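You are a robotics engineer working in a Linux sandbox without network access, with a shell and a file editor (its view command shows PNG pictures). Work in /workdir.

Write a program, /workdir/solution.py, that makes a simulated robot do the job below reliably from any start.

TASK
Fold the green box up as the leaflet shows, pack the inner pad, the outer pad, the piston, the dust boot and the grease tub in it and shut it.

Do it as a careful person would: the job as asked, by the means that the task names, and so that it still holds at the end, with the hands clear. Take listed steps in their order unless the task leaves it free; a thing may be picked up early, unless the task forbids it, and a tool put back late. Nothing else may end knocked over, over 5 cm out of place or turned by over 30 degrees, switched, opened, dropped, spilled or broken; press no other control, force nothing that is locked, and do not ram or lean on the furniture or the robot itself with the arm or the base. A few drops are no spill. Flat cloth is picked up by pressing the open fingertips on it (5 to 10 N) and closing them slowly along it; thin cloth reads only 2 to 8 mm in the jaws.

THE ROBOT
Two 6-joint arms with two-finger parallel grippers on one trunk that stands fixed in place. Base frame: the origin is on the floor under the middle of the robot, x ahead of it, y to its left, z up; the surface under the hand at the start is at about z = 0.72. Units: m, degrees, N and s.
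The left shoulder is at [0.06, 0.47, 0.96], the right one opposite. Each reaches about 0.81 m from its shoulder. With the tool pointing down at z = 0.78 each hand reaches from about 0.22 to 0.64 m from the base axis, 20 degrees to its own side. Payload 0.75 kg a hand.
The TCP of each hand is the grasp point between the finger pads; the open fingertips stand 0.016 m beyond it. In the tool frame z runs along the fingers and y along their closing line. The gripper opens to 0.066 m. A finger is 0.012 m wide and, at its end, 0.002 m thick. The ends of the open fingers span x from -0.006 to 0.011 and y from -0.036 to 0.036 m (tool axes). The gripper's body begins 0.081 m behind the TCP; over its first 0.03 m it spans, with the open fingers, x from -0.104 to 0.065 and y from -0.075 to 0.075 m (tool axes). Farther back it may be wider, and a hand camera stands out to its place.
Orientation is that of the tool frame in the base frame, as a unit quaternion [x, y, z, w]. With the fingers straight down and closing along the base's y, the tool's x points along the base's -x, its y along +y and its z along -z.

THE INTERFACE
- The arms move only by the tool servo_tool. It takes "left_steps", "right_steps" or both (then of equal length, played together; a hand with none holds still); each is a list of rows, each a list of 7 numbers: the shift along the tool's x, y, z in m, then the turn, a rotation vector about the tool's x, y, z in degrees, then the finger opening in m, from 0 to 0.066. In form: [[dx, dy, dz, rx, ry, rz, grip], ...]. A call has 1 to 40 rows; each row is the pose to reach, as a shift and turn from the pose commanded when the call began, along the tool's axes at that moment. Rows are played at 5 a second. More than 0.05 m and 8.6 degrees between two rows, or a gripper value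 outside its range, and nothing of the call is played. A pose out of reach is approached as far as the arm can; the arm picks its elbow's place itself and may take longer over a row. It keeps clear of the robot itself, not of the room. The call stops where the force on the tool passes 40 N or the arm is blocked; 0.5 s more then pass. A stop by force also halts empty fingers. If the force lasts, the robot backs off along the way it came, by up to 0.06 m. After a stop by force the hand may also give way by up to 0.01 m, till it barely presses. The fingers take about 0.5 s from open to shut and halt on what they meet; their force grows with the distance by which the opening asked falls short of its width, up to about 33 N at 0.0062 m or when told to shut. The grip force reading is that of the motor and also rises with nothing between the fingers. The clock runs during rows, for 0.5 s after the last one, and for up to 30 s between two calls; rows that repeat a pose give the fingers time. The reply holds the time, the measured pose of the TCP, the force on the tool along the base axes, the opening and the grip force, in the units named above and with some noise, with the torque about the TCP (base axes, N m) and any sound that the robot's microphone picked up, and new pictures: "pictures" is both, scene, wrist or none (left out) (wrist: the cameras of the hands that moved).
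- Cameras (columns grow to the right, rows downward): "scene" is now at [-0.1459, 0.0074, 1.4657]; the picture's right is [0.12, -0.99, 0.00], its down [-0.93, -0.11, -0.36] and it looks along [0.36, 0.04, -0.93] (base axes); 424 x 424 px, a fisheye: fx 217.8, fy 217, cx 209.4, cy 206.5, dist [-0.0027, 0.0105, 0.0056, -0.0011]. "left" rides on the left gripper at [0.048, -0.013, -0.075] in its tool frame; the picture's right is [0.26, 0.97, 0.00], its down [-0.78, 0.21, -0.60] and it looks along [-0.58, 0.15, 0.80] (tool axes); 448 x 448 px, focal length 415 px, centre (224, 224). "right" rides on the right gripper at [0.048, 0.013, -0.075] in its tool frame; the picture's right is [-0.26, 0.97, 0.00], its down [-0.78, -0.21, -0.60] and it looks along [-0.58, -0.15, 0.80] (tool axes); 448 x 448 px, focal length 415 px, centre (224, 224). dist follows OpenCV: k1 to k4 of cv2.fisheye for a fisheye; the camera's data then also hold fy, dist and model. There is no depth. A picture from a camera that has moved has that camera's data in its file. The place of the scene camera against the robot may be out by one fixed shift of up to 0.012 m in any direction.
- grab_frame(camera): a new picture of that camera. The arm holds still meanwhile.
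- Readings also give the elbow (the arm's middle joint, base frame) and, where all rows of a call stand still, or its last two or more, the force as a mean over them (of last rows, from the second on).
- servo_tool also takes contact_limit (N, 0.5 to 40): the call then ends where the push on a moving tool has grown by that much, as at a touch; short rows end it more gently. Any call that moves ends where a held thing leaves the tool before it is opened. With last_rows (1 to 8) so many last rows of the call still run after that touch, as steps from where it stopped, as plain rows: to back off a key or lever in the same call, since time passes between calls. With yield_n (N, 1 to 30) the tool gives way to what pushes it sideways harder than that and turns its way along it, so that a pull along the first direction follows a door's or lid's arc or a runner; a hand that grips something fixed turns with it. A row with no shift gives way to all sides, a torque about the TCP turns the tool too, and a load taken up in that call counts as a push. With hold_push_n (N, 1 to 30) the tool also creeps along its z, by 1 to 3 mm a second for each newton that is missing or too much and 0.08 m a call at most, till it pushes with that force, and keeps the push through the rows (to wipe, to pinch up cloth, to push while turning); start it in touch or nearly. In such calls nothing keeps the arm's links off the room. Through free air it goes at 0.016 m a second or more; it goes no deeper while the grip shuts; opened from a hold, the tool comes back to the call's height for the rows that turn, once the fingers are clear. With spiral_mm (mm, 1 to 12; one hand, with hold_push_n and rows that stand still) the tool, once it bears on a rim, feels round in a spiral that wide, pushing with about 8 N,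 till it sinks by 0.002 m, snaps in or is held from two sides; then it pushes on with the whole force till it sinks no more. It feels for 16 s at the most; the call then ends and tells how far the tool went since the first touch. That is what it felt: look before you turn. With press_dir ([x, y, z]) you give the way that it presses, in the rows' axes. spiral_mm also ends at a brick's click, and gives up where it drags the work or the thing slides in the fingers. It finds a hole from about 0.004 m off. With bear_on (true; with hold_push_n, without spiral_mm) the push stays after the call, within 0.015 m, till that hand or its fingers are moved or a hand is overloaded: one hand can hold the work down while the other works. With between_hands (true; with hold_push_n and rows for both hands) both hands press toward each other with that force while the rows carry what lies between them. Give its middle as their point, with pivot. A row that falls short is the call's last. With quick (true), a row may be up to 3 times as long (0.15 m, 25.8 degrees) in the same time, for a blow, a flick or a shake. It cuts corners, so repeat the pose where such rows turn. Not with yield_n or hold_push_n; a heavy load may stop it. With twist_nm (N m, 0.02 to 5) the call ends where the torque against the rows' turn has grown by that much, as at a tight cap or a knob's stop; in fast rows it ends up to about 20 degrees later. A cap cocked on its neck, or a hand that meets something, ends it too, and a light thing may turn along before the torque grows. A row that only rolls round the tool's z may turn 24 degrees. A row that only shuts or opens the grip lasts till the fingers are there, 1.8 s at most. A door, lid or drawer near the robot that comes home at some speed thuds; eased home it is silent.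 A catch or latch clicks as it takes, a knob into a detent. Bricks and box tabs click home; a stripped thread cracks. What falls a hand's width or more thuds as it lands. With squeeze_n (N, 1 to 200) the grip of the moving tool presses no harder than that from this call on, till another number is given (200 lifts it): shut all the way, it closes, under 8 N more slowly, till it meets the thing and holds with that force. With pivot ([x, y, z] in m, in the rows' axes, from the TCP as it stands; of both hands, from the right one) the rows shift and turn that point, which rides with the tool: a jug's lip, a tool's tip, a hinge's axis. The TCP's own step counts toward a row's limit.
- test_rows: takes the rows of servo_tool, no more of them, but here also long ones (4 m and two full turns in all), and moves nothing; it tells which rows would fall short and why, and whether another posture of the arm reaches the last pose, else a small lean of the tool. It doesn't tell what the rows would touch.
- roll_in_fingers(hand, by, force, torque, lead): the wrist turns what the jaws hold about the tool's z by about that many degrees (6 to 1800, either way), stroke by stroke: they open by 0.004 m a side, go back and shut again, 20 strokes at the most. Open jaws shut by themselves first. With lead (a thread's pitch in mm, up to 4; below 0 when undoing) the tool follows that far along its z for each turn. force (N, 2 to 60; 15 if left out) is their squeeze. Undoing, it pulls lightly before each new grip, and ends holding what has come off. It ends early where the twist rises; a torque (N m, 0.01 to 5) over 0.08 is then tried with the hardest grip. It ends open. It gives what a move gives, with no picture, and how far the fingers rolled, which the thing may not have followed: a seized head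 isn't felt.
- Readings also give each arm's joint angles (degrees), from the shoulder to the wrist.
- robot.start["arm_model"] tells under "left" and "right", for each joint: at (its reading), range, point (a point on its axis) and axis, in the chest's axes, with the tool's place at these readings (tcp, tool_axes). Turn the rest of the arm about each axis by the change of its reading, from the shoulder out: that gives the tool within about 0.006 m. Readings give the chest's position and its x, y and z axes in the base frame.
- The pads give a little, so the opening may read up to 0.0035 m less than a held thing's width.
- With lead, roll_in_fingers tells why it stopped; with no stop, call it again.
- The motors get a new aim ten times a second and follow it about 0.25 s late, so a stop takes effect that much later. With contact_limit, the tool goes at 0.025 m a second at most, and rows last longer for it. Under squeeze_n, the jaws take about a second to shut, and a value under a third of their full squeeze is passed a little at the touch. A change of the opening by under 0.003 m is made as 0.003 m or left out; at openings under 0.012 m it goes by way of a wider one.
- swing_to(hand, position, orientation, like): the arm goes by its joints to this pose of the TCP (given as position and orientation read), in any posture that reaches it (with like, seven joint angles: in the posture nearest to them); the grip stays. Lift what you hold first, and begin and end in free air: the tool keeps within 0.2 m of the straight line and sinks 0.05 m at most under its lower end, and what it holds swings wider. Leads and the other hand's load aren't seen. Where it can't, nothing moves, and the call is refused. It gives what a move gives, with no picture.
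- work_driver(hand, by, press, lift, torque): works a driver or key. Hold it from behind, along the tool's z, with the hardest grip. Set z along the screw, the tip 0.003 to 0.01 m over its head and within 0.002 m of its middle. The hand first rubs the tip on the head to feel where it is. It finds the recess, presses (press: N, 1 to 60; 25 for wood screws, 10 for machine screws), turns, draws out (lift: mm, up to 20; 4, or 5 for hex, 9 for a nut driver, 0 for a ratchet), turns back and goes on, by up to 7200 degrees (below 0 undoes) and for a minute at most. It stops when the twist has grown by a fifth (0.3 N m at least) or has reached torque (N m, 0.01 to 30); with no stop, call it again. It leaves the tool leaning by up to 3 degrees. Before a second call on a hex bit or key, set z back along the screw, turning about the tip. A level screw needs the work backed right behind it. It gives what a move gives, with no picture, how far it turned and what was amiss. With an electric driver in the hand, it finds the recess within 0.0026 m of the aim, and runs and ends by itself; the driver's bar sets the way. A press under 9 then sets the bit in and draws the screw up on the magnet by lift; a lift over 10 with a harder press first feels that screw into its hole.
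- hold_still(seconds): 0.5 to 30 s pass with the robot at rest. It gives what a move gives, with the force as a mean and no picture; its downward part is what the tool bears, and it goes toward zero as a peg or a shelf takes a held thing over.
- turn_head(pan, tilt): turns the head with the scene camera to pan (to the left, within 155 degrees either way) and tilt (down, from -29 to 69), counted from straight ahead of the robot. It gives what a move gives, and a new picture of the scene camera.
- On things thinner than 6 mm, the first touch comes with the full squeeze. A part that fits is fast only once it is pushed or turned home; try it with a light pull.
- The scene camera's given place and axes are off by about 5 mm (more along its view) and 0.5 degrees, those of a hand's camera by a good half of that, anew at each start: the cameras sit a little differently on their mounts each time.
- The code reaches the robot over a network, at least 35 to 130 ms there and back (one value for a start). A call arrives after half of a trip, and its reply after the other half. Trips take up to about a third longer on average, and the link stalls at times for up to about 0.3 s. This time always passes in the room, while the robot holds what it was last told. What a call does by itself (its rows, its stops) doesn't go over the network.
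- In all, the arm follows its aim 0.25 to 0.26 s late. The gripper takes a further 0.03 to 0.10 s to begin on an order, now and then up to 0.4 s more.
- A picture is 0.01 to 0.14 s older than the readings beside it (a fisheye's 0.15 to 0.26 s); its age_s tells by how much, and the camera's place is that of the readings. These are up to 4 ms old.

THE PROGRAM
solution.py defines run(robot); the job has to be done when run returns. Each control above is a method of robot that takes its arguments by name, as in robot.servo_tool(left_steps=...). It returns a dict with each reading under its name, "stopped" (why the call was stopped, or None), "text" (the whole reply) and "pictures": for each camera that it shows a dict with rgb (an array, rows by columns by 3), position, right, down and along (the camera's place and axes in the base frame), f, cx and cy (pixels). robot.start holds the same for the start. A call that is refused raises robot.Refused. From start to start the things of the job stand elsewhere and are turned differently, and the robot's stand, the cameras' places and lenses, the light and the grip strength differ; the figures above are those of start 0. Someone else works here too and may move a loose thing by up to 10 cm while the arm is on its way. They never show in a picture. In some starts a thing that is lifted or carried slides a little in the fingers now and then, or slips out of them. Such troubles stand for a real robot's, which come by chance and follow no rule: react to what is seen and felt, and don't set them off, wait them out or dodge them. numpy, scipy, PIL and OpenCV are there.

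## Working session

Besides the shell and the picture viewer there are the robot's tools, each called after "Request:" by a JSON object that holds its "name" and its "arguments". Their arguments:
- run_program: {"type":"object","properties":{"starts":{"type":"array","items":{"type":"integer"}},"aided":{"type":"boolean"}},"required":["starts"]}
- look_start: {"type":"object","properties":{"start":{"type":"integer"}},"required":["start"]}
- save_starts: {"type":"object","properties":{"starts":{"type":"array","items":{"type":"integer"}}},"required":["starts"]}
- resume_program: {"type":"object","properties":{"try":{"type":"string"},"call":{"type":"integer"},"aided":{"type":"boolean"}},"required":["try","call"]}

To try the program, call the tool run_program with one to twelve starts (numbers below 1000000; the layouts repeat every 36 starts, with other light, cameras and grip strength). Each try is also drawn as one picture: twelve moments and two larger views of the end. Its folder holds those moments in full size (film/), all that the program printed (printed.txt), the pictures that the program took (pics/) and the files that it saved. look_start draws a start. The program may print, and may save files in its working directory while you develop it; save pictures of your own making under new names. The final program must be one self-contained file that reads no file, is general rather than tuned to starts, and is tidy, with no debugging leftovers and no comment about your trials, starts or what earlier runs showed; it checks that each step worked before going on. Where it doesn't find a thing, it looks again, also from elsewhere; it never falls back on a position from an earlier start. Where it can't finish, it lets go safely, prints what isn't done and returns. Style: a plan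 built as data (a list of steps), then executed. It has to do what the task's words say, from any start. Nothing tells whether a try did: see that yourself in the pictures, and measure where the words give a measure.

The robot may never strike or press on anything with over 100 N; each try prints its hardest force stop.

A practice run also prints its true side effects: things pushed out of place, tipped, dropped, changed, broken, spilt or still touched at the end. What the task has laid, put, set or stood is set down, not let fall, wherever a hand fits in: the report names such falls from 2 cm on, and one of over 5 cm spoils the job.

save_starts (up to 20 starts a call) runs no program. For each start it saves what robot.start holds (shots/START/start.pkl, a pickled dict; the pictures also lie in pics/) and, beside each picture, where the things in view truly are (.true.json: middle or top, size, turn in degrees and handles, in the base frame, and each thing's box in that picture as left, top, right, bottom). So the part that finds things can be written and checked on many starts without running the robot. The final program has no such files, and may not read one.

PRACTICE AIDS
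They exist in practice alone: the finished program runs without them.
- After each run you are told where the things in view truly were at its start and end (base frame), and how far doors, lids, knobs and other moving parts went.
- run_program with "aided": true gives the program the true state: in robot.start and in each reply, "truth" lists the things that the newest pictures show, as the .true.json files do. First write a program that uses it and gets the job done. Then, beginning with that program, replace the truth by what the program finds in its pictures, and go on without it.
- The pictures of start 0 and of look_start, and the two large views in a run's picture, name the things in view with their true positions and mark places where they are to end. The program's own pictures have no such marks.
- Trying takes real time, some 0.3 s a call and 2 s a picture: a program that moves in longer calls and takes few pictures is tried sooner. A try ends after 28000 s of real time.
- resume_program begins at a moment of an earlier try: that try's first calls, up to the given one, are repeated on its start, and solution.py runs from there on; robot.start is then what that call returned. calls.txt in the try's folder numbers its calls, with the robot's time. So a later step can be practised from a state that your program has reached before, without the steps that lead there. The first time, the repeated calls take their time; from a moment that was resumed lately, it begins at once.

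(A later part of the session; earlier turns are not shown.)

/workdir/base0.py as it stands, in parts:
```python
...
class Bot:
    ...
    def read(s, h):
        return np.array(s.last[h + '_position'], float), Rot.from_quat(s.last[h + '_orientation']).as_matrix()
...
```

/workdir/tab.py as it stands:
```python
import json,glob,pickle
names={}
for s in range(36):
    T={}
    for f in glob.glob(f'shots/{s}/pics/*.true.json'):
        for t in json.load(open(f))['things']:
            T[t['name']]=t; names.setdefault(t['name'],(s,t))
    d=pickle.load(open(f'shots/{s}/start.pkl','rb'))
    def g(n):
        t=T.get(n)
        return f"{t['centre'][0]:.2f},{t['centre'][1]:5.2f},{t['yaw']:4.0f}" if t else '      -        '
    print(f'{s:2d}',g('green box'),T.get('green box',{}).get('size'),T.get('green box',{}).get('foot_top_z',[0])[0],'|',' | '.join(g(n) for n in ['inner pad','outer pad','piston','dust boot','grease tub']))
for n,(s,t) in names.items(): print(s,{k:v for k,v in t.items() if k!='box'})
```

View /workdir/v/a.png

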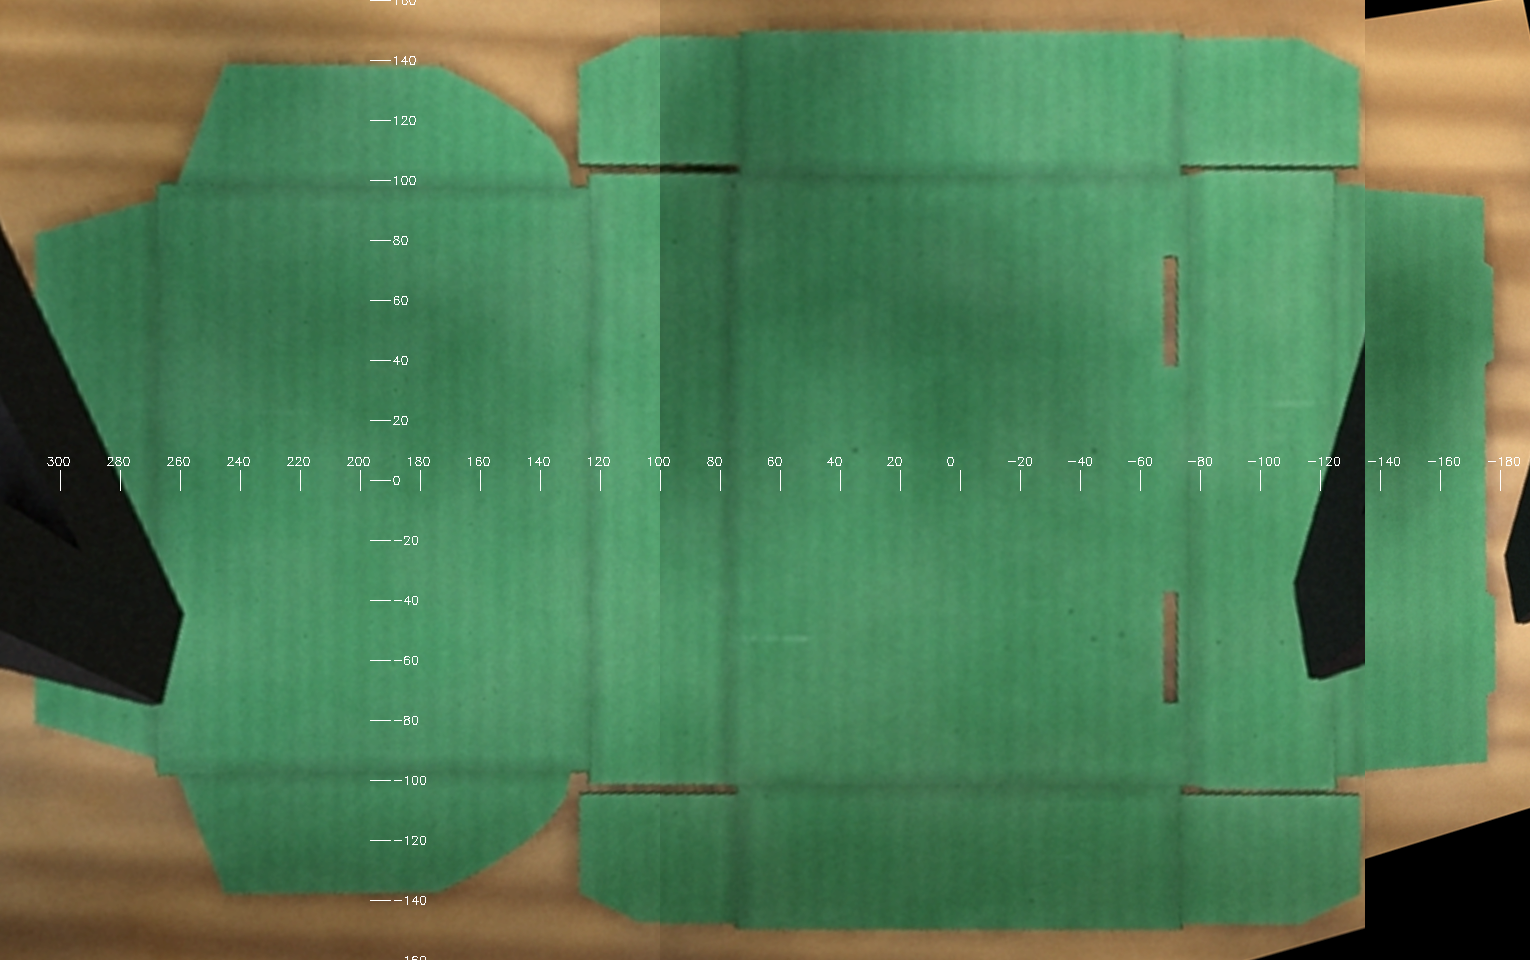

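```bash
cd /workdir
mkdir -p src; cat > src/a_head.py <<'E'
import numpy as np
import cv2
from scipy.spatial.transform import Rotation

HANDS = ('left', 'right')
EX, EY, EZ = np.eye(3)


# ---------------------------------------------------------------- rigid motions

def vec(*v):
    return np.array(v, float)


def unit(v):
    return np.asarray(v, float) / np.linalg.norm(v)


def turn(axis, degrees):
    """The rotation matrix about a unit axis."""
    return cv2.Rodrigues(np.asarray(axis, float) * np.radians(degrees))[0]


def rotvec(R):
    """The rotation vector of a matrix, in radians."""
    return Rotation.from_matrix(R).as_rotvec()


def frame(R=np.eye(3), p=(0, 0, 0)):
    T = np.eye(4)
    T[:3, :3], T[:3, 3] = R, p
    return T


def inv(T):
    return frame(T[:3, :3].T, -T[:3, :3].T @ T[:3, 3])


def apply(T, points):
    return np.asarray(points, float) @ T[:3, :3].T + T[:3, 3]


def hinge(axis, point, degrees):
    """The motion that turns about a line."""
    R = turn(axis, degrees)
    return frame(R, point - R @ point)


def blend(A, B, s):
    """The pose a share s of the way from A to B."""
    w = rotvec(A[:3, :3].T @ B[:3, :3])
    return frame(A[:3, :3] @ cv2.Rodrigues(w * s)[0], A[:3, 3] + s * (B[:3, 3] - A[:3, 3]))


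def wrap(degrees):
    return (degrees + 180) % 360 - 180


E
cat > src/b_kin.py <<'E'
# ---------------------------------------------------------------- the arms' geometry

UPPER, ELBOW_SET, FORE, HAND = np.hypot(.3, .06), np.degrees(np.arctan2(.06, .3)), .3, .2
Q_LOW, Q_HIGH = vec(-175, -104, 2, -175, -105, -175), vec(175, 70, 178, 175, 126, 175)
SIDE = {'left': 1., 'right': -1.}
SHOULDER = {h: vec(.06, .47 * SIDE[h], .96) for h in HANDS}
MIRROR = np.diag([1., -1., 1.])


def links(hand, q):
    """The tool's pose, and a point and the axis of each joint, at the joint angles q (degrees)."""
    s = SIDE[hand]
    A = turn(EZ, -s * q[0])
    elbow = SHOULDER[hand] + A @ turn(EY, q[1] + ELBOW_SET) @ EZ * UPPER
    B = A @ turn(EY, q[1] + q[2] - 90)
    wrist = elbow + B[:, 0] * FORE
    C = B @ turn(EX, -s * q[3]) @ turn(EY, q[4])
    T = frame(C @ turn(EX, -s * q[5]) @ turn(EY, 90), wrist + C[:, 0] * HAND)
    points = np.array([SHOULDER[hand], SHOULDER[hand], elbow, wrist, wrist, wrist])
    axes = np.array([-s * EZ, A[:, 1], A[:, 1], -s * B[:, 0], C[:, 1], -s * C[:, 0]])
    return T, points, axes


def jacobian(hand, q):
    """Shift and turn of the TCP for each radian of each joint."""
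    T, points, axes = links(hand, q)
    return np.vstack([np.cross(axes, T[:3, 3] - points).T, axes.T])


def joints_for(hand, T, like=None):
    """The joint angles that give the tool pose T (elbow up), or None if the wrist cannot get there."""
    s = SIDE[hand]
    w = T[:3, 3] - T[:3, 2] * HAND - SHOULDER[hand]
    d = np.linalg.norm(w)
    if not .05 < d < UPPER + FORE - 1e-4:
        return None
    q0 = -s * np.degrees(np.arctan2(w[1], w[0]))
    rise = np.degrees(np.arcsin(w[2] / d))
    q1 = 90 - rise - np.degrees(np.arccos((UPPER ** 2 + d * d - FORE ** 2) / (2 * UPPER * d))) - ELBOW_SET
    q2 = 180 + ELBOW_SET - np.degrees(np.arccos((UPPER ** 2 + FORE ** 2 - d * d) / (2 * UPPER * FORE)))
    M = (turn(EZ, -s * q0) @ turn(EY, q1 + q2 - 90)).T @ T[:3, :3] @ turn(EY, -90)
    a, b, c = np.degrees([np.arctan2(M[1, 0], -M[2, 0]), np.arccos(np.clip(M[0, 0], -1, 1)), np.arctan2(M[0, 1], M[0, 2])])
    both = [vec(q0, q1, q2, -s * a, b, -s * c), vec(q0, q1, q2, wrap(180 - s * a), -b, wrap(180 - s * c))]
    return both[0] if like is None else min(both, key=lambda q: np.abs(q - like).sum())


def slack(q):
    """How many degrees the joints have left to their limits; a nearly straight elbow counts as a limit."""
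    return -90. if q is None else min((q - Q_LOW).min(), (Q_HIGH - q).min(), q[2] - ELBOW_SET - 10)


E
cat > src/c_model.py <<'E'
# ---------------------------------------------------------------- the box's geometry
# Box axes: origin under the middle of the floor, X along the front wall, Y toward the lid, Z up.

CARD = .003


def _both(half):
    return half + [(-x, y) for x, y in half[::-1]]


def _panels():
    """name: (parent, hinge point, hinge axis, outline), all in the flat blank, from millimetres."""
    table = {
        'floor': (None, (0, 0), EX, _both([(101.5, -76.5), (101.5, 76.5)])),
        'front': ('floor', (0, -76.5), -EX, _both([(101.5, -124.7), (101.5, -76.5)])),
        'top': ('front', (0, -124.7), -EX, _both([(98.5, -131.5), (98.5, -124.7)])),
        'inner': ('top', (0, -131.5), -EX, _both([(39, -175.3), (40, -178.4), (71, -178.4), (73, -175.3), (94.5, -175.3), (98.5, -131.5)])),
        'back': ('floor', (0, 76.5), EX, _both([(101.5, 76.5), (101.5, 124.7)])),
        'lid': ('back', (0, 124.7), EX, _both([(97.5, 124.7), (97.5, 267.8)])),
        'flap': ('lid', (0, 267.8), EX, _both([(92.5, 267.8), (81.5, 308)])),
    }
    for s, tag in ((-1, 'L'), (1, 'R')):
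        def put(name, parent, point, axis, outline):
            table[name + tag] = (parent, (s * point[0], point[1]), axis, [(s * x, y) for x, y in outline][::s])
        put('side', 'floor', (101.5, 0), -s * EY, [(101.5, -73.3), (149.7, -73.3), (149.7, 73.3), (101.5, 73.3)])
        put('fear', 'side' + tag, (126, -73.3), -EX, [(104.3, -131.9), (137.5, -131.9), (147.5, -113), (147.5, -73.3), (104.3, -73.3)])
        put('bear', 'side' + tag, (126, 73.3), EX, [(104.3, 73.3), (147.5, 73.3), (147.5, 108), (137.5, 127.2), (104.3, 127.2)])
        put('wing', 'lid', (97.2, 196), -s * EY, [(97.2, 130.5), (103, 131.5), (110, 134.7), (117, 141.5), (125, 152.5), (137.7, 174), (137.7, 246), (97.2, 260.5)])
    return {name: (parent, vec(*point, 1.5) / 1000, axis, np.array(outline, float) / 1000)
            for name, (parent, point, axis, outline) in table.items()}


PANELS = _panels()
FOLDS = [name for name in PANELS if name != 'floor']
SLOTS = [np.array([(s * x, y) for x, y in ((38, -72.5), (74.5, -72.5), (74.5, -67.5), (38, -67.5))][::s]) / 1000 for s in (-1, 1)]


def panel_frames(angles):
    """Where each panel's flat coordinates go in box axes, at these fold angles (degrees)."""
    F = {'floor': np.eye(4)}
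    for name in FOLDS:
        parent, point, axis, _ = PANELS[name]
        a = angles.get(name, 0.)
        F[name] = F[parent] @ hinge(axis, point, a) if a else F[parent]
    return F


E
cat > dev.py <<'E'
import glob,os,sys,pickle,json
_here=os.path.dirname(os.path.abspath(__file__))
for _f in sorted(glob.glob(_here+'/src/[a-y]_*.py')): exec(compile(open(_f).read(),_f,'exec'))
np.set_printoptions(precision=3,suppress=True,linewidth=170)
E
python3 - <<'E'
from dev import *
for s in (0,3,7,20):
    d=pickle.load(open(f'shots/{s}/start.pkl','rb'))
    for h in HANDS:
        q=np.delete(d[h+'_joint angles'],2); T,P,A=links(h,q)
        Tr=frame(Rotation.from_quat(d[h+'_orientation']).as_matrix(),d[h+'_position'])
        print(h,(T[:3,3]-Tr[:3,3])*1000,np.degrees(rotvec(T[:3,:3].T@Tr[:3,:3])),joints_for(h,Tr)-q, np.abs(A-np.delete(d['arm_model'][h]['axis'],2,0)).max().round(3), d['chest position'])
    for h in HANDS:
        p=d['pictures'][h]; Tr=frame(Rotation.from_quat(d[h+'_orientation']).as_matrix(),d[h+'_position'])
        C=inv(Tr)@frame(np.array([p['right'],p['down'],p['along']]).T,p['position']); print('  ',h,C[:3,3]*1000,np.degrees(rotvec(C[:3,:3])),p['f'],p['cx'],p['cy'])
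E
```

```text
left [0.115 0.021 0.258] [ 0.022 -0.06  -0.079] [ 0.03  -0.046  0.113 -0.032 -0.123  0.111] 0.001 [-0.0, -0.0, 0.9601]
right [-0.322  0.478 -0.231] [-0.054 -0.038  0.085] [-0.074 -0.085  0.08   0.003 -0.061  0.012] 0.001 [-0.0, -0.0, 0.9601]
   left [ 49.071 -12.7   -74.513] [-31.165 -23.827  72.49 ] 415.1 224.0 224.0
   right [ 48.368  13.152 -74.25 ] [-25.645 -33.363 100.832] 415.1 224.0 224.0
left [ 0.336 -0.097 -0.685] [ 0.054 -0.052 -0.086] [ 0.03  -0.14   0.109 -0.012 -0.043  0.115] 0.001 [-0.0, -0.0, 0.9599]
right [ 0.317  0.558 -0.194] [-0.045 -0.018  0.112] [-0.063 -0.134  0.161  0.033 -0.063  0.045] 0.001 [-0.0, -0.0, 0.9599]
   left [ 48.066 -12.408 -73.871] [-31.157 -23.986  72.475] 415.1 224.0 224.0
   right [ 48.046  13.152 -74.404] [-25.715 -33.416 100.786] 415.1 224.0 224.0
left [ 0.133 -0.283 -0.895] [ 0.027 -0.171  0.008] [ 0.044 -0.151  0.047 -0.116 -0.023  0.029] 0.001 [-0.0001, 0.0001, 0.9601]
right [ 0.416  0.398 -0.091] [-0.001 -0.089  0.103] [ 0.025 -0.16   0.208 -0.058 -0.116  0.135] 0.001 [-0.0001, 0.0001, 0.9601]
   left [ 47.619 -12.402 -74.017] [-31.13  -23.946  72.363] 415.1 224.0 224.0
   right [ 47.871  12.809 -74.33 ] [-25.679 -33.383 100.728] 415.1 224.0 224.0
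left [ 0.427 -0.477 -0.193] [-0.004 -0.046 -0.061] [ 0.008 -0.15   0.192 -0.035 -0.072  0.078] 0.001 [-0.0001, -0.0002, 0.9601]
right [ 0.221  0.365 -0.54 ] [-0.037 -0.128  0.093] [ 0.028 -0.166  0.137 -0.077 -0.08   0.114] 0.001 [-0.0001, -0.0002, 0.9601]
   left [ 48.466 -13.152 -73.894] [-31.163 -23.91   72.455] 415.1 224.0 224.0
   right [ 48.496  12.859 -74.039] [-25.571 -33.306 100.798] 415.1 224.0 224.0
```

```bash
cd /workdir; mkdir -p exp; cat > src/e_move0.py <<'E'
# ---------------------------------------------------------------- moving (first form)
CAM = {'left': frame(Rotation.from_rotvec([-31.16, -23.91, 72.45], degrees=True).as_matrix(), (.048, -.0128, -.0745)),
       'right': frame(Rotation.from_rotvec([-25.65, -33.37, 100.79], degrees=True).as_matrix(), (.048, .0130, -.0745))}


def tool(z, x_hint, p):
    z = unit(z)
    x = unit(np.asarray(x_hint, float) - z * np.dot(x_hint, z))
    return frame(np.array([x, np.cross(z, x), z]).T, p)


class Bot:
    def __init__(s, robot):
        s.r = robot
        s.log = []
        s.take(robot.start)
        s.cmd = {h: s.read[h].copy() for h in HANDS}
        s.grip = {h: robot.start[h + '_gripper_width'] for h in HANDS}

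    def take(s, r, **info):
        s.last = r
        s.read = {h: frame(Rotation.from_quat(r[h + '_orientation']).as_matrix(), r[h + '_position']) for h in HANDS}
        s.q = {h: np.delete(r[h + '_joint angles'], 2) for h in HANDS}
        s.log.append(dict(info, reply={k: v for k, v in r.items() if k != 'pictures'}))

    def play(s, paths, **kw):
        """paths: hand -> list of (pose, grip)"""
        n = max(len(p) for p in paths.values())
        for i in range(0, n, 40):
            args = {}
            for h, path in paths.items():
                path = (list(path) + [path[-1]] * (n - len(path)))[i:i + 40]
                rows = []
                for T, g in path:
                    D = inv(s.cmd[h]) @ T
                    rows.append([*map(float, D[:3, 3]), *map(float, np.degrees(rotvec(D[:3, :3]))), float(g)])
                args[h + '_steps'] = rows
                s.cmd[h], s.grip[h] = path[-1]
            r = s.r.servo_tool(**args, **kw)
            s.take(r, cmd={h: s.cmd[h].copy() for h in HANDS}, kw=kw)
            if r['stopped']:
                print('stopped:', r['stopped'])
                for h in paths:
                    s.cmd[h] = s.read[h].copy()
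                break
        return s.last

    def line(s, h, poses, grip=None, step=.04, ang=8., rest=0):
        out, A = [], s.cmd[h]
        g = s.grip[h] if grip is None else grip
        for B in poses:
            n = int(max(1, np.ceil(np.linalg.norm(B[:3, 3] - A[:3, 3]) / step), np.ceil(np.degrees(np.linalg.norm(rotvec(A[:3, :3].T @ B[:3, :3]))) / ang)))
            out += [(blend(A, B, k / n), g) for k in range(1, n + 1)]
            A = B
        return out + [out[-1]] * rest

    def go(s, h, T, grip=None, step=.04, ang=8., rest=1, **kw):
        return s.play({h: s.line(h, T if isinstance(T, list) else [T], grip, step, ang, rest)}, **kw)

    def jgo(s, h, T, grip=None):
        q0 = joints_for(h, s.cmd[h], s.q[h]); q1 = joints_for(h, T)
        n = int(np.ceil(np.abs(q1 - q0).max() / 5)) + 1
        poses = [links(h, q0 + (q1 - q0) * k / n)[0] for k in range(1, n + 1)]
        for i in range(0, n, 14):
            r = s.go(h, poses[i:i + 14], grip, step=.045, ang=8.4, rest=1 if i + 14 >= n else 0)
        return r

    def snap(s, cam, tag=''):
        r = s.r.grab_frame(camera=cam)
        s.log.append(dict(snap=cam, tag=tag, pic=r['pictures'][cam], truth=r.get('truth'), last=s.log[-1].get('reply') or s.log[-1]['last'], cmd={h: s.cmd[h].copy() for h in HANDS}))
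        return r

    def save(s):
        import pickle
        pickle.dump(s.log, open('log.pkl', 'wb'))


def aim(h, eye, target, q_roll=0.):
    """A tool pose whose camera is at eye and looks at target; None if there is none."""
    best = None
    for a in range(0, 360, 10):
        C = tool(np.asarray(target) - eye, turn(unit(np.asarray(target) - eye), a) @ vec(.3, .5, .81), eye)
        T = C @ inv(CAM[h]); q = joints_for(h, T)
        if q is None or slack(q) < 5: continue
        c = abs(q[5] - q_roll) + .5 * abs(q[3])
        if best is None or c < best[0]: best = (c, T)
    return best and best[1]


PARK = {h: tool(-EZ, -EX, (.33, .47 * SIDE[h], 1.05)) for h in HANDS}


E
cat > build.sh <<'E'
#!/bin/bash
# build.sh [experiment file]
cd /workdir; cat src/[a-y]_*.py ${1:-src/z_run.py} > solution.py; python3 -m py_compile solution.py
E
chmod +x build.sh
cat > exp/calib.py <<'E'
def run(robot):
    b = Bot(robot)
    tr = {t['name']: t for t in robot.start['truth']}
    c = np.array(tr['green box']['centre']); B = frame(turn(EZ, tr['green box']['yaw']), c)
    rng = np.random.default_rng(int(c[0]*1000))
    b.play({h: b.line(h, [PARK[h]]) for h in HANDS})
    for h in HANDS:
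        n = 0
        while n < 26:
            tgt = apply(B, (rng.uniform(-.05, .05), rng.uniform(-.12, .2), 0))
            a, tilt, d = rng.uniform(0, 360), rng.uniform(0, 55), rng.uniform(.24, .36)
            eye = tgt + d * turn(EZ, a) @ turn(EY, tilt) @ EZ
            T = aim(h, eye, tgt, rng.uniform(-110, 110))
            if T is None: continue
            q = joints_for(h, T)
            body = apply(T, [(x, y, z) for x in (-.11, .07) for y in (-.08, .08) for z in (-.08, -.2)] + [(0, 0, .02)])
            if body[:, 0].max() > .58 or body[:, 0].min() < .2 or body[:, 2].min() < .82 or q[4] < 20 or abs(q[3]) > 80: continue
            q0 = b.q[h]
            mid = [links(h, q0 + (q - q0) * s)[0] for s in (.25, .5, .75)]
            body = np.vstack([apply(M, [(x, y, z) for x in (-.11, .07) for y in (-.08, .08) for z in (-.08, -.2)] + [(0, 0, .02)]) for M in mid])
            if body[:, 0].max() > .6 or body[:, 2].min() < .81: continue
            b.jgo(h, T); b.snap(h, 'cal'); n += 1
        b.jgo(h, PARK[h])
    # the left gripper seen by the right camera
    b.jgo('right', aim('right', vec(.36, -.22, .98), vec(.36, .1, .98)))
    for yaw, g in ((0, .066), (90, .066), (0, 0.), (90, 0.)):
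        b.jgo('left', tool(-EZ, turn(EZ, yaw) @ -EX, (.36, .06, .90)), grip=g); b.snap('right', 'grip'); b.snap('left', 'own')
    b.save()
E
./build.sh exp/calib.py
```

```text
(no output)
```

Request:
{"name": "run_program", "arguments": {"starts": [34], "aided": true}}

```text
start 34: the program ran to its end; ended at 361 s after 181 calls; force stops 0; side effects: none; picture: runs/004_start34/film.png
truly, at the start (base frame, m): green box middle [0.419, 0.02, 0.721], turned -4.0 degrees; inner pad middle [0.285, -0.14, 0.728], turned -55.0 degrees; green box inside top [0.419, 0.022, 0.723], turned -4.0 degrees; outer pad middle [0.587, -0.21, 0.728], turned -152.0 degrees; piston middle [0.32, -0.273, 0.733], turned 165.0 degrees; dust boot middle [0.4, -0.21, 0.728], turned -4.0 degrees; grease tub middle [0.615, -0.116, 0.732], turned -122.0 degrees; green box back wall middle [0.426, 0.12, 0.721], turned to -0.0 degrees (shut 90.0, open 0.0); green box left side middle [0.293, 0.028, 0.721], turned to 0.0 degrees (shut 90.0, open 0.0); green box front wall middle [0.412, -0.081, 0.721], turned to -0.0 degrees (shut 90.0, open 0.0); green box right side middle [0.544, 0.011, 0.721], turned to 0.0 degrees (shut 90.0, open 0.0); green box left back ear middle [0.3, 0.128, 0.721], turned to 0.0 degrees (shut 90.0, open 0.0); green box right back ear middle [0.551, 0.111, 0.721], turned to 0.0 degrees (shut 90.0, open 0.0); green box wall top middle [0.41, -0.108, 0.721], turned to -0.0 degrees (shut 90.0, open 0.0); green box lid middle [0.432, 0.216, 0.721], turned to 0.0 degrees (shut 90.0, open 0.0); green box left front ear middle [0.286, -0.074, 0.721], turned to -0.0 degrees (shut 90.0, open 0.0)
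truly, at the end (base frame, m): green box middle [0.419, 0.02, 0.721], turned -4.0 degrees; inner pad middle [0.285, -0.14, 0.728], turned -55.0 degrees; green box inside top [0.419, 0.022, 0.723], turned -4.0 degrees; outer pad middle [0.587, -0.21, 0.728], turned -152.0 degrees; piston middle [0.32, -0.273, 0.733], turned 165.0 degrees; dust boot middle [0.4, -0.21, 0.728], turned -4.0 degrees; grease tub middle [0.615, -0.116, 0.732], turned -122.0 degrees; green box left side middle [0.293, 0.028, 0.721], turned to 0.0 degrees (shut 90.0, open 0.0); green box back wall middle [0.426, 0.12, 0.721], turned to -0.0 degrees (shut 90.0, open 0.0); green box left back ear middle [0.3, 0.128, 0.721], turned to 0.0 degrees (shut 90.0, open 0.0); green box front wall middle [0.412, -0.081, 0.721], turned to -0.0 degrees (shut 90.0, open 0.0); green box left front ear middle [0.286, -0.074, 0.721], turned to -0.0 degrees (shut 90.0, open 0.0); green box lid middle [0.432, 0.216, 0.721], turned to 0.0 degrees (shut 90.0, open 0.0); green box left lid wing middle [0.317, 0.227, 0.721], turned to 0.0 degrees (shut 90.0, open 0.0); green box wall top middle [0.41, -0.108, 0.721], turned to -0.0 degrees (shut 90.0, open 0.0); green box right side middle [0.544, 0.011, 0.721], turned to 0.0 degrees (shut 90.0, open 0.0)
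truly, parts that move: green box back wall turns from 90 (shut) to 0 (open) degrees: -0 at the start, -0 to -0 on the way, -0 at the end; green box left side turns from 90 (shut) to 0 (open) degrees: 0 at the start, 0 to 0 on the way, 0 at the end; green box front wall turns from 90 (shut) to 0 (open) degrees: -0 at the start, -0 to -0 on the way, -0 at the end; green box right side turns from 90 (shut) to 0 (open) degrees: 0 at the start, 0 to 0 on the way, 0 at the end; green box left back ear turns from 90 (shut) to 0 (open) degrees: 0 at the start, 0 to 0 on the way, 0 at the end; green box right back ear turns from 90 (shut) to 0 (open) degrees: 0 at the start, 0 to 0 on the way, 0 at the end; green box wall top turns from 90 (shut) to 0 (open) degrees: -0 at the start, -0 to -0 on the way, -0 at the end; green box lid turns from 90 (shut) to 0 (open) degrees: 0 at the start, 0 to 0 on the way, 0 at the end
```

```bash
cd /workdir; cat >> dev.py <<'E'
def load(run): return pickle.load(open(glob.glob(f'{_here}/runs/{int(run):03d}_*')[0]+'/log.pkl','rb'))
def sheet(ims,cols,path='v/a.png',scale=1.):
    ims=[cv2.resize(i,None,fx=scale,fy=scale,interpolation=cv2.INTER_CUBIC if scale>1 else cv2.INTER_AREA) for i in ims]
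    H=max(i.shape[0] for i in ims); W=max(i.shape[1] for i in ims); rows=-(-len(ims)//cols)
    g=np.zeros((H*rows,W*cols,3),np.uint8)
    for k,i in enumerate(ims): g[k//cols*H:k//cols*H+i.shape[0],k%cols*W:k%cols*W+i.shape[1]]=i
    cv2.imwrite(path,g[...,::-1])
def gam(i,g=.6): return (255*(i/255.)**g).astype(np.uint8)
E
python3 - <<'E'
from dev import *
L=load(4)
ims=[gam(e['pic']['rgb'],.5) for e in L if e.get('tag')=='grip']+[gam(e['pic']['rgb'],.5) for e in L if e.get('tag')=='own'][1:3]
sheet([i[::-1,::-1] for i in ims],3,scale=1.1)
E
```

```text
(no output)
```

View /workdir/v/a.png

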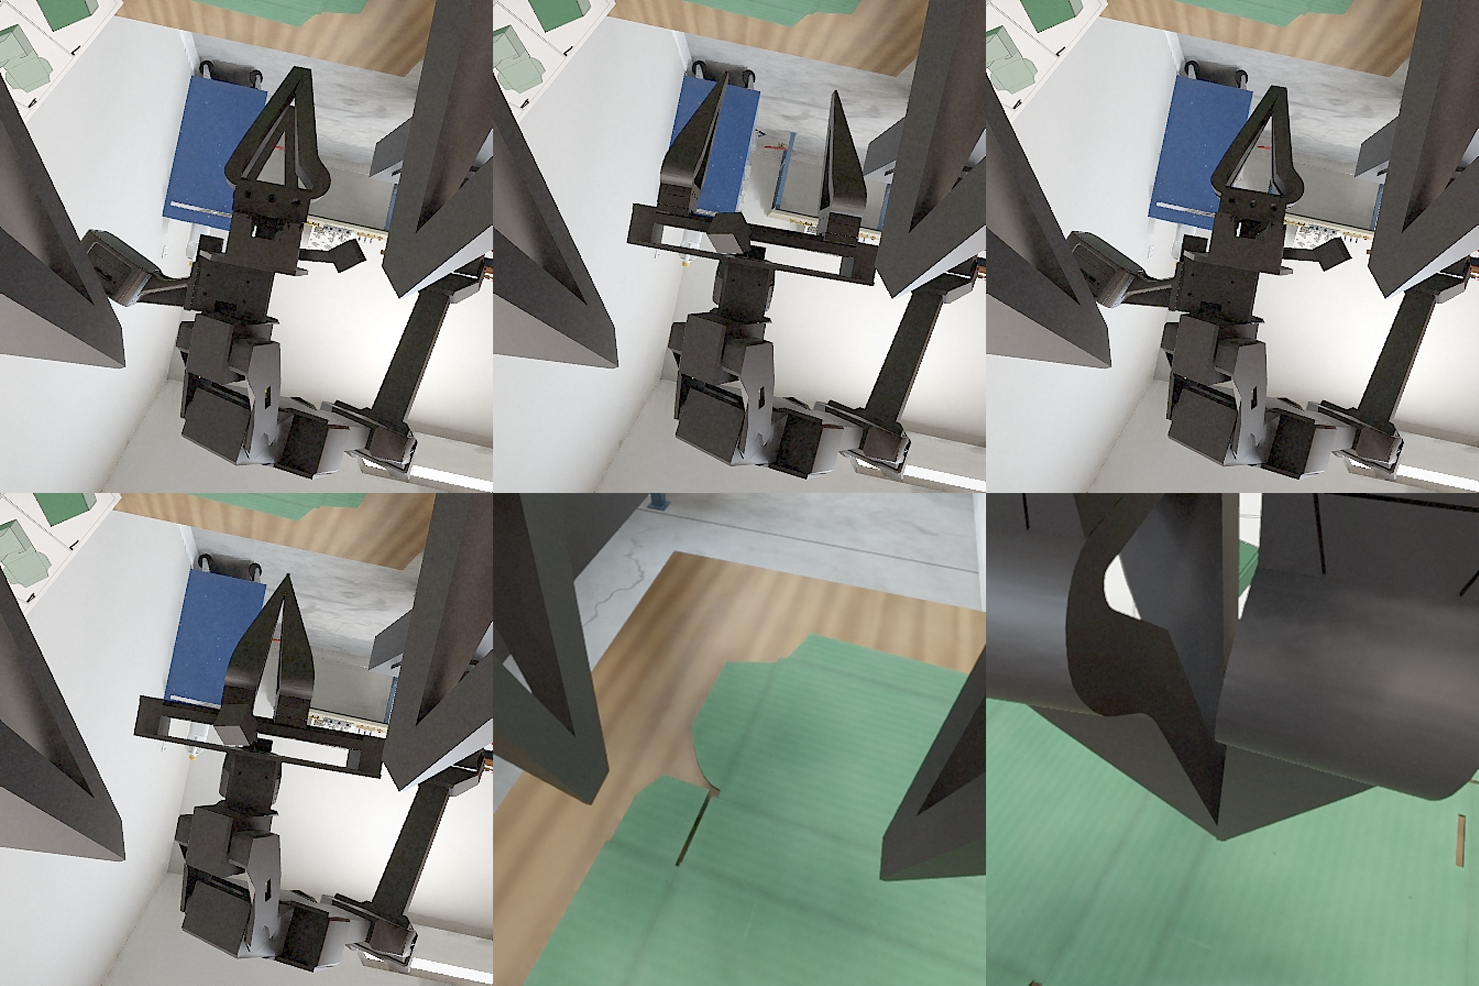

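```bash
cd /workdir; python3 - <<'E'
from dev import *
L=load(4)
own=[e for e in L if e.get('tag')=='own']
cal=[e for e in L if e.get('tag')=='cal']
for h in HANDS:
    m=np.max([e['pic']['rgb'].max(2) for e in cal if e['snap']==h],0)
    m=np.percentile([e['pic']['rgb'].max(2) for e in cal if e['snap']==h],60,axis=0)
    mask=(m<60).astype(np.uint8)
    cs,_=cv2.findContours(cv2.morphologyEx(mask,cv2.MORPH_OPEN,np.ones((3,3))),cv2.RETR_EXTERNAL,cv2.CHAIN_APPROX_NONE)
    for c in cs:
        if cv2.contourArea(c)<2000: continue
        P=cv2.approxPolyDP(c,1.5,True)[:,0]
        print(h,P.tolist())
        for u,v in P:
            d=CAM[h][:3,:3]@vec((u+.5-224)/415.1,(v+.5-224)/415.1,1); o=CAM[h][:3,3]
            y=.033*np.sign(d[1]*.1+o[1]); print('    ',(u,v),((o+d*(y-o[1])/d[1])*1000).round(1),((o+d*(.016-o[2])/d[2])*1000).round(1)) if 0<u<447 and 0<v<447 else 0
g=[e for e in L if e.get('tag')=='grip']
ims=[]
for e,ax in ((g[2],0),(g[3],1),(g[1],1)):
    p=e['pic']; r=e['last']; T=frame(Rotation.from_quat(r['left_orientation']).as_matrix(),r['left_position'])
    C=frame(np.array([p['right'],p['down'],p['along']]).T,p['position'])
    a,z=np.meshgrid(np.arange(-.14,.1,.0005),np.arange(-.26,.05,.0005)); G=np.zeros(a.shape+(3,)); G[...,ax]=a; G[...,2]=z
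    q=apply(inv(C)@T,G); uv=(q[...,:2]/q[...,2:]*415.1+223.5).astype(np.float32)
    im=cv2.remap(gam(p['rgb'],.5),uv[...,0],uv[...,1],cv2.INTER_CUBIC)
    for k in range(0,im.shape[1],40): im[::4,k]=(255,0,0)
    for k in range(0,im.shape[0],40): im[k,::4]=(255,0,0)
    ims.append(im)
sheet(ims,3)
E
```

```text
left [[358, 165], [342, 197], [390, 447], [447, 447], [447, 331], [412, 268], [413, 265], [447, 298], [447, 211], [367, 167]]
     (np.int32(358), np.int32(165)) [ 7.9 33.  18.3] [ 8.8 31.9 16. ]
     (np.int32(342), np.int32(197)) [-1.9 33.  18. ] [-0.8 32.  16. ]
     (np.int32(412), np.int32(268)) [  7.5  33.  -19.4] [-18.5  62.5  16. ]
     (np.int32(413), np.int32(265)) [  8.   33.  -19.2] [-17.4  62.2  16. ]
     (np.int32(367), np.int32(167)) [ 9.9 33.  13.5] [ 8.9 34.3 16. ]
left [[95, 96], [80, 95], [0, 101], [0, 307], [93, 134]]
     (np.int32(95), np.int32(96)) [  7.7 -33.   20.9] [  9.7 -32.   16. ]
     (np.int32(80), np.int32(95)) [ 12.9 -33.    7.2] [  9.1 -35.2  16. ]
     (np.int32(93), np.int32(134)) [ -2.8 -33.   22.2] [  0.5 -31.7  16. ]
right [[85, 176], [72, 181], [0, 221], [0, 304], [31, 276], [0, 331], [0, 447], [51, 446], [100, 208]]
     (np.int32(85), np.int32(176)) [  7.1 -33.   14.1] [  6.2 -34.   16. ]
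     (np.int32(72), np.int32(181)) [  9.7 -33.    7.4] [  5.7 -37.8  16. ]
     (np.int32(31), np.int32(276)) [  7.2 -33.  -21.2] [-21.2 -65.1  16. ]
     (np.int32(51), np.int32(446)) [-13.3 -33.  -41.1] [-118.1 -111.6   16. ]
     (np.int32(100), np.int32(208)) [ -2.1 -33.   13.1] [ -3.7 -34.5  16. ]
right [[334, 114], [337, 150], [447, 378], [447, 126], [346, 113]]
     (np.int32(334), np.int32(114)) [-7.5 33.  46.7] [ 6.5 27.9 16. ]
     (np.int32(337), np.int32(150)) [-21.   33.   48.5] [-2.7 27.7 16. ]
     (np.int32(346), np.int32(113)) [ 0.3 33.  28.4] [ 6.1 30.6 16. ]
```

View /workdir/v/a.png

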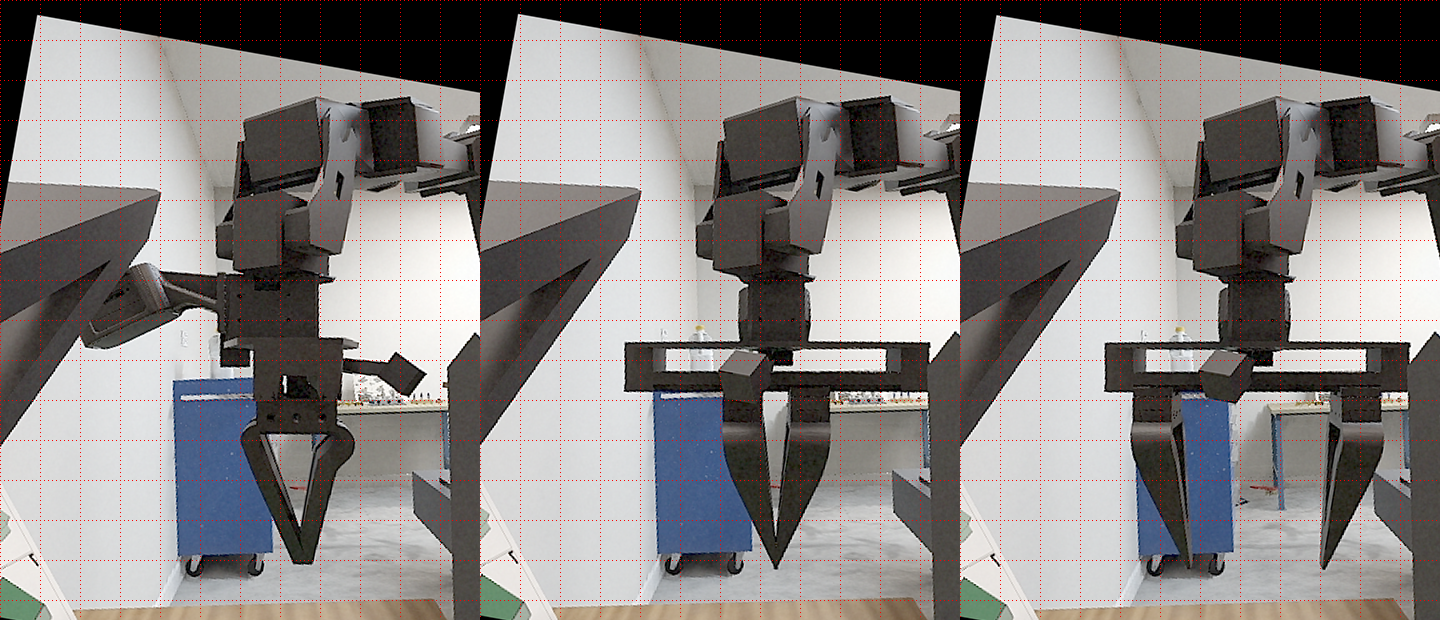

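```bash
cd /workdir; python3 - <<'E'
from dev import *
L=load(4)
cal=[e for e in L if e.get('tag')=='cal']
cal.sort(key=lambda e:-e['pic']['along'][2])
sheet([e['pic']['rgb'] for e in cal[:3]]+[cv2.resize(e['pic']['rgb'][y:y+112,x:x+112],None,fx=4,fy=4,interpolation=cv2.INTER_CUBIC) for e,(x,y) in zip(cal[:3],((170,20),(170,20),(170,20)))],3)
E
```

```text
(no output)
```

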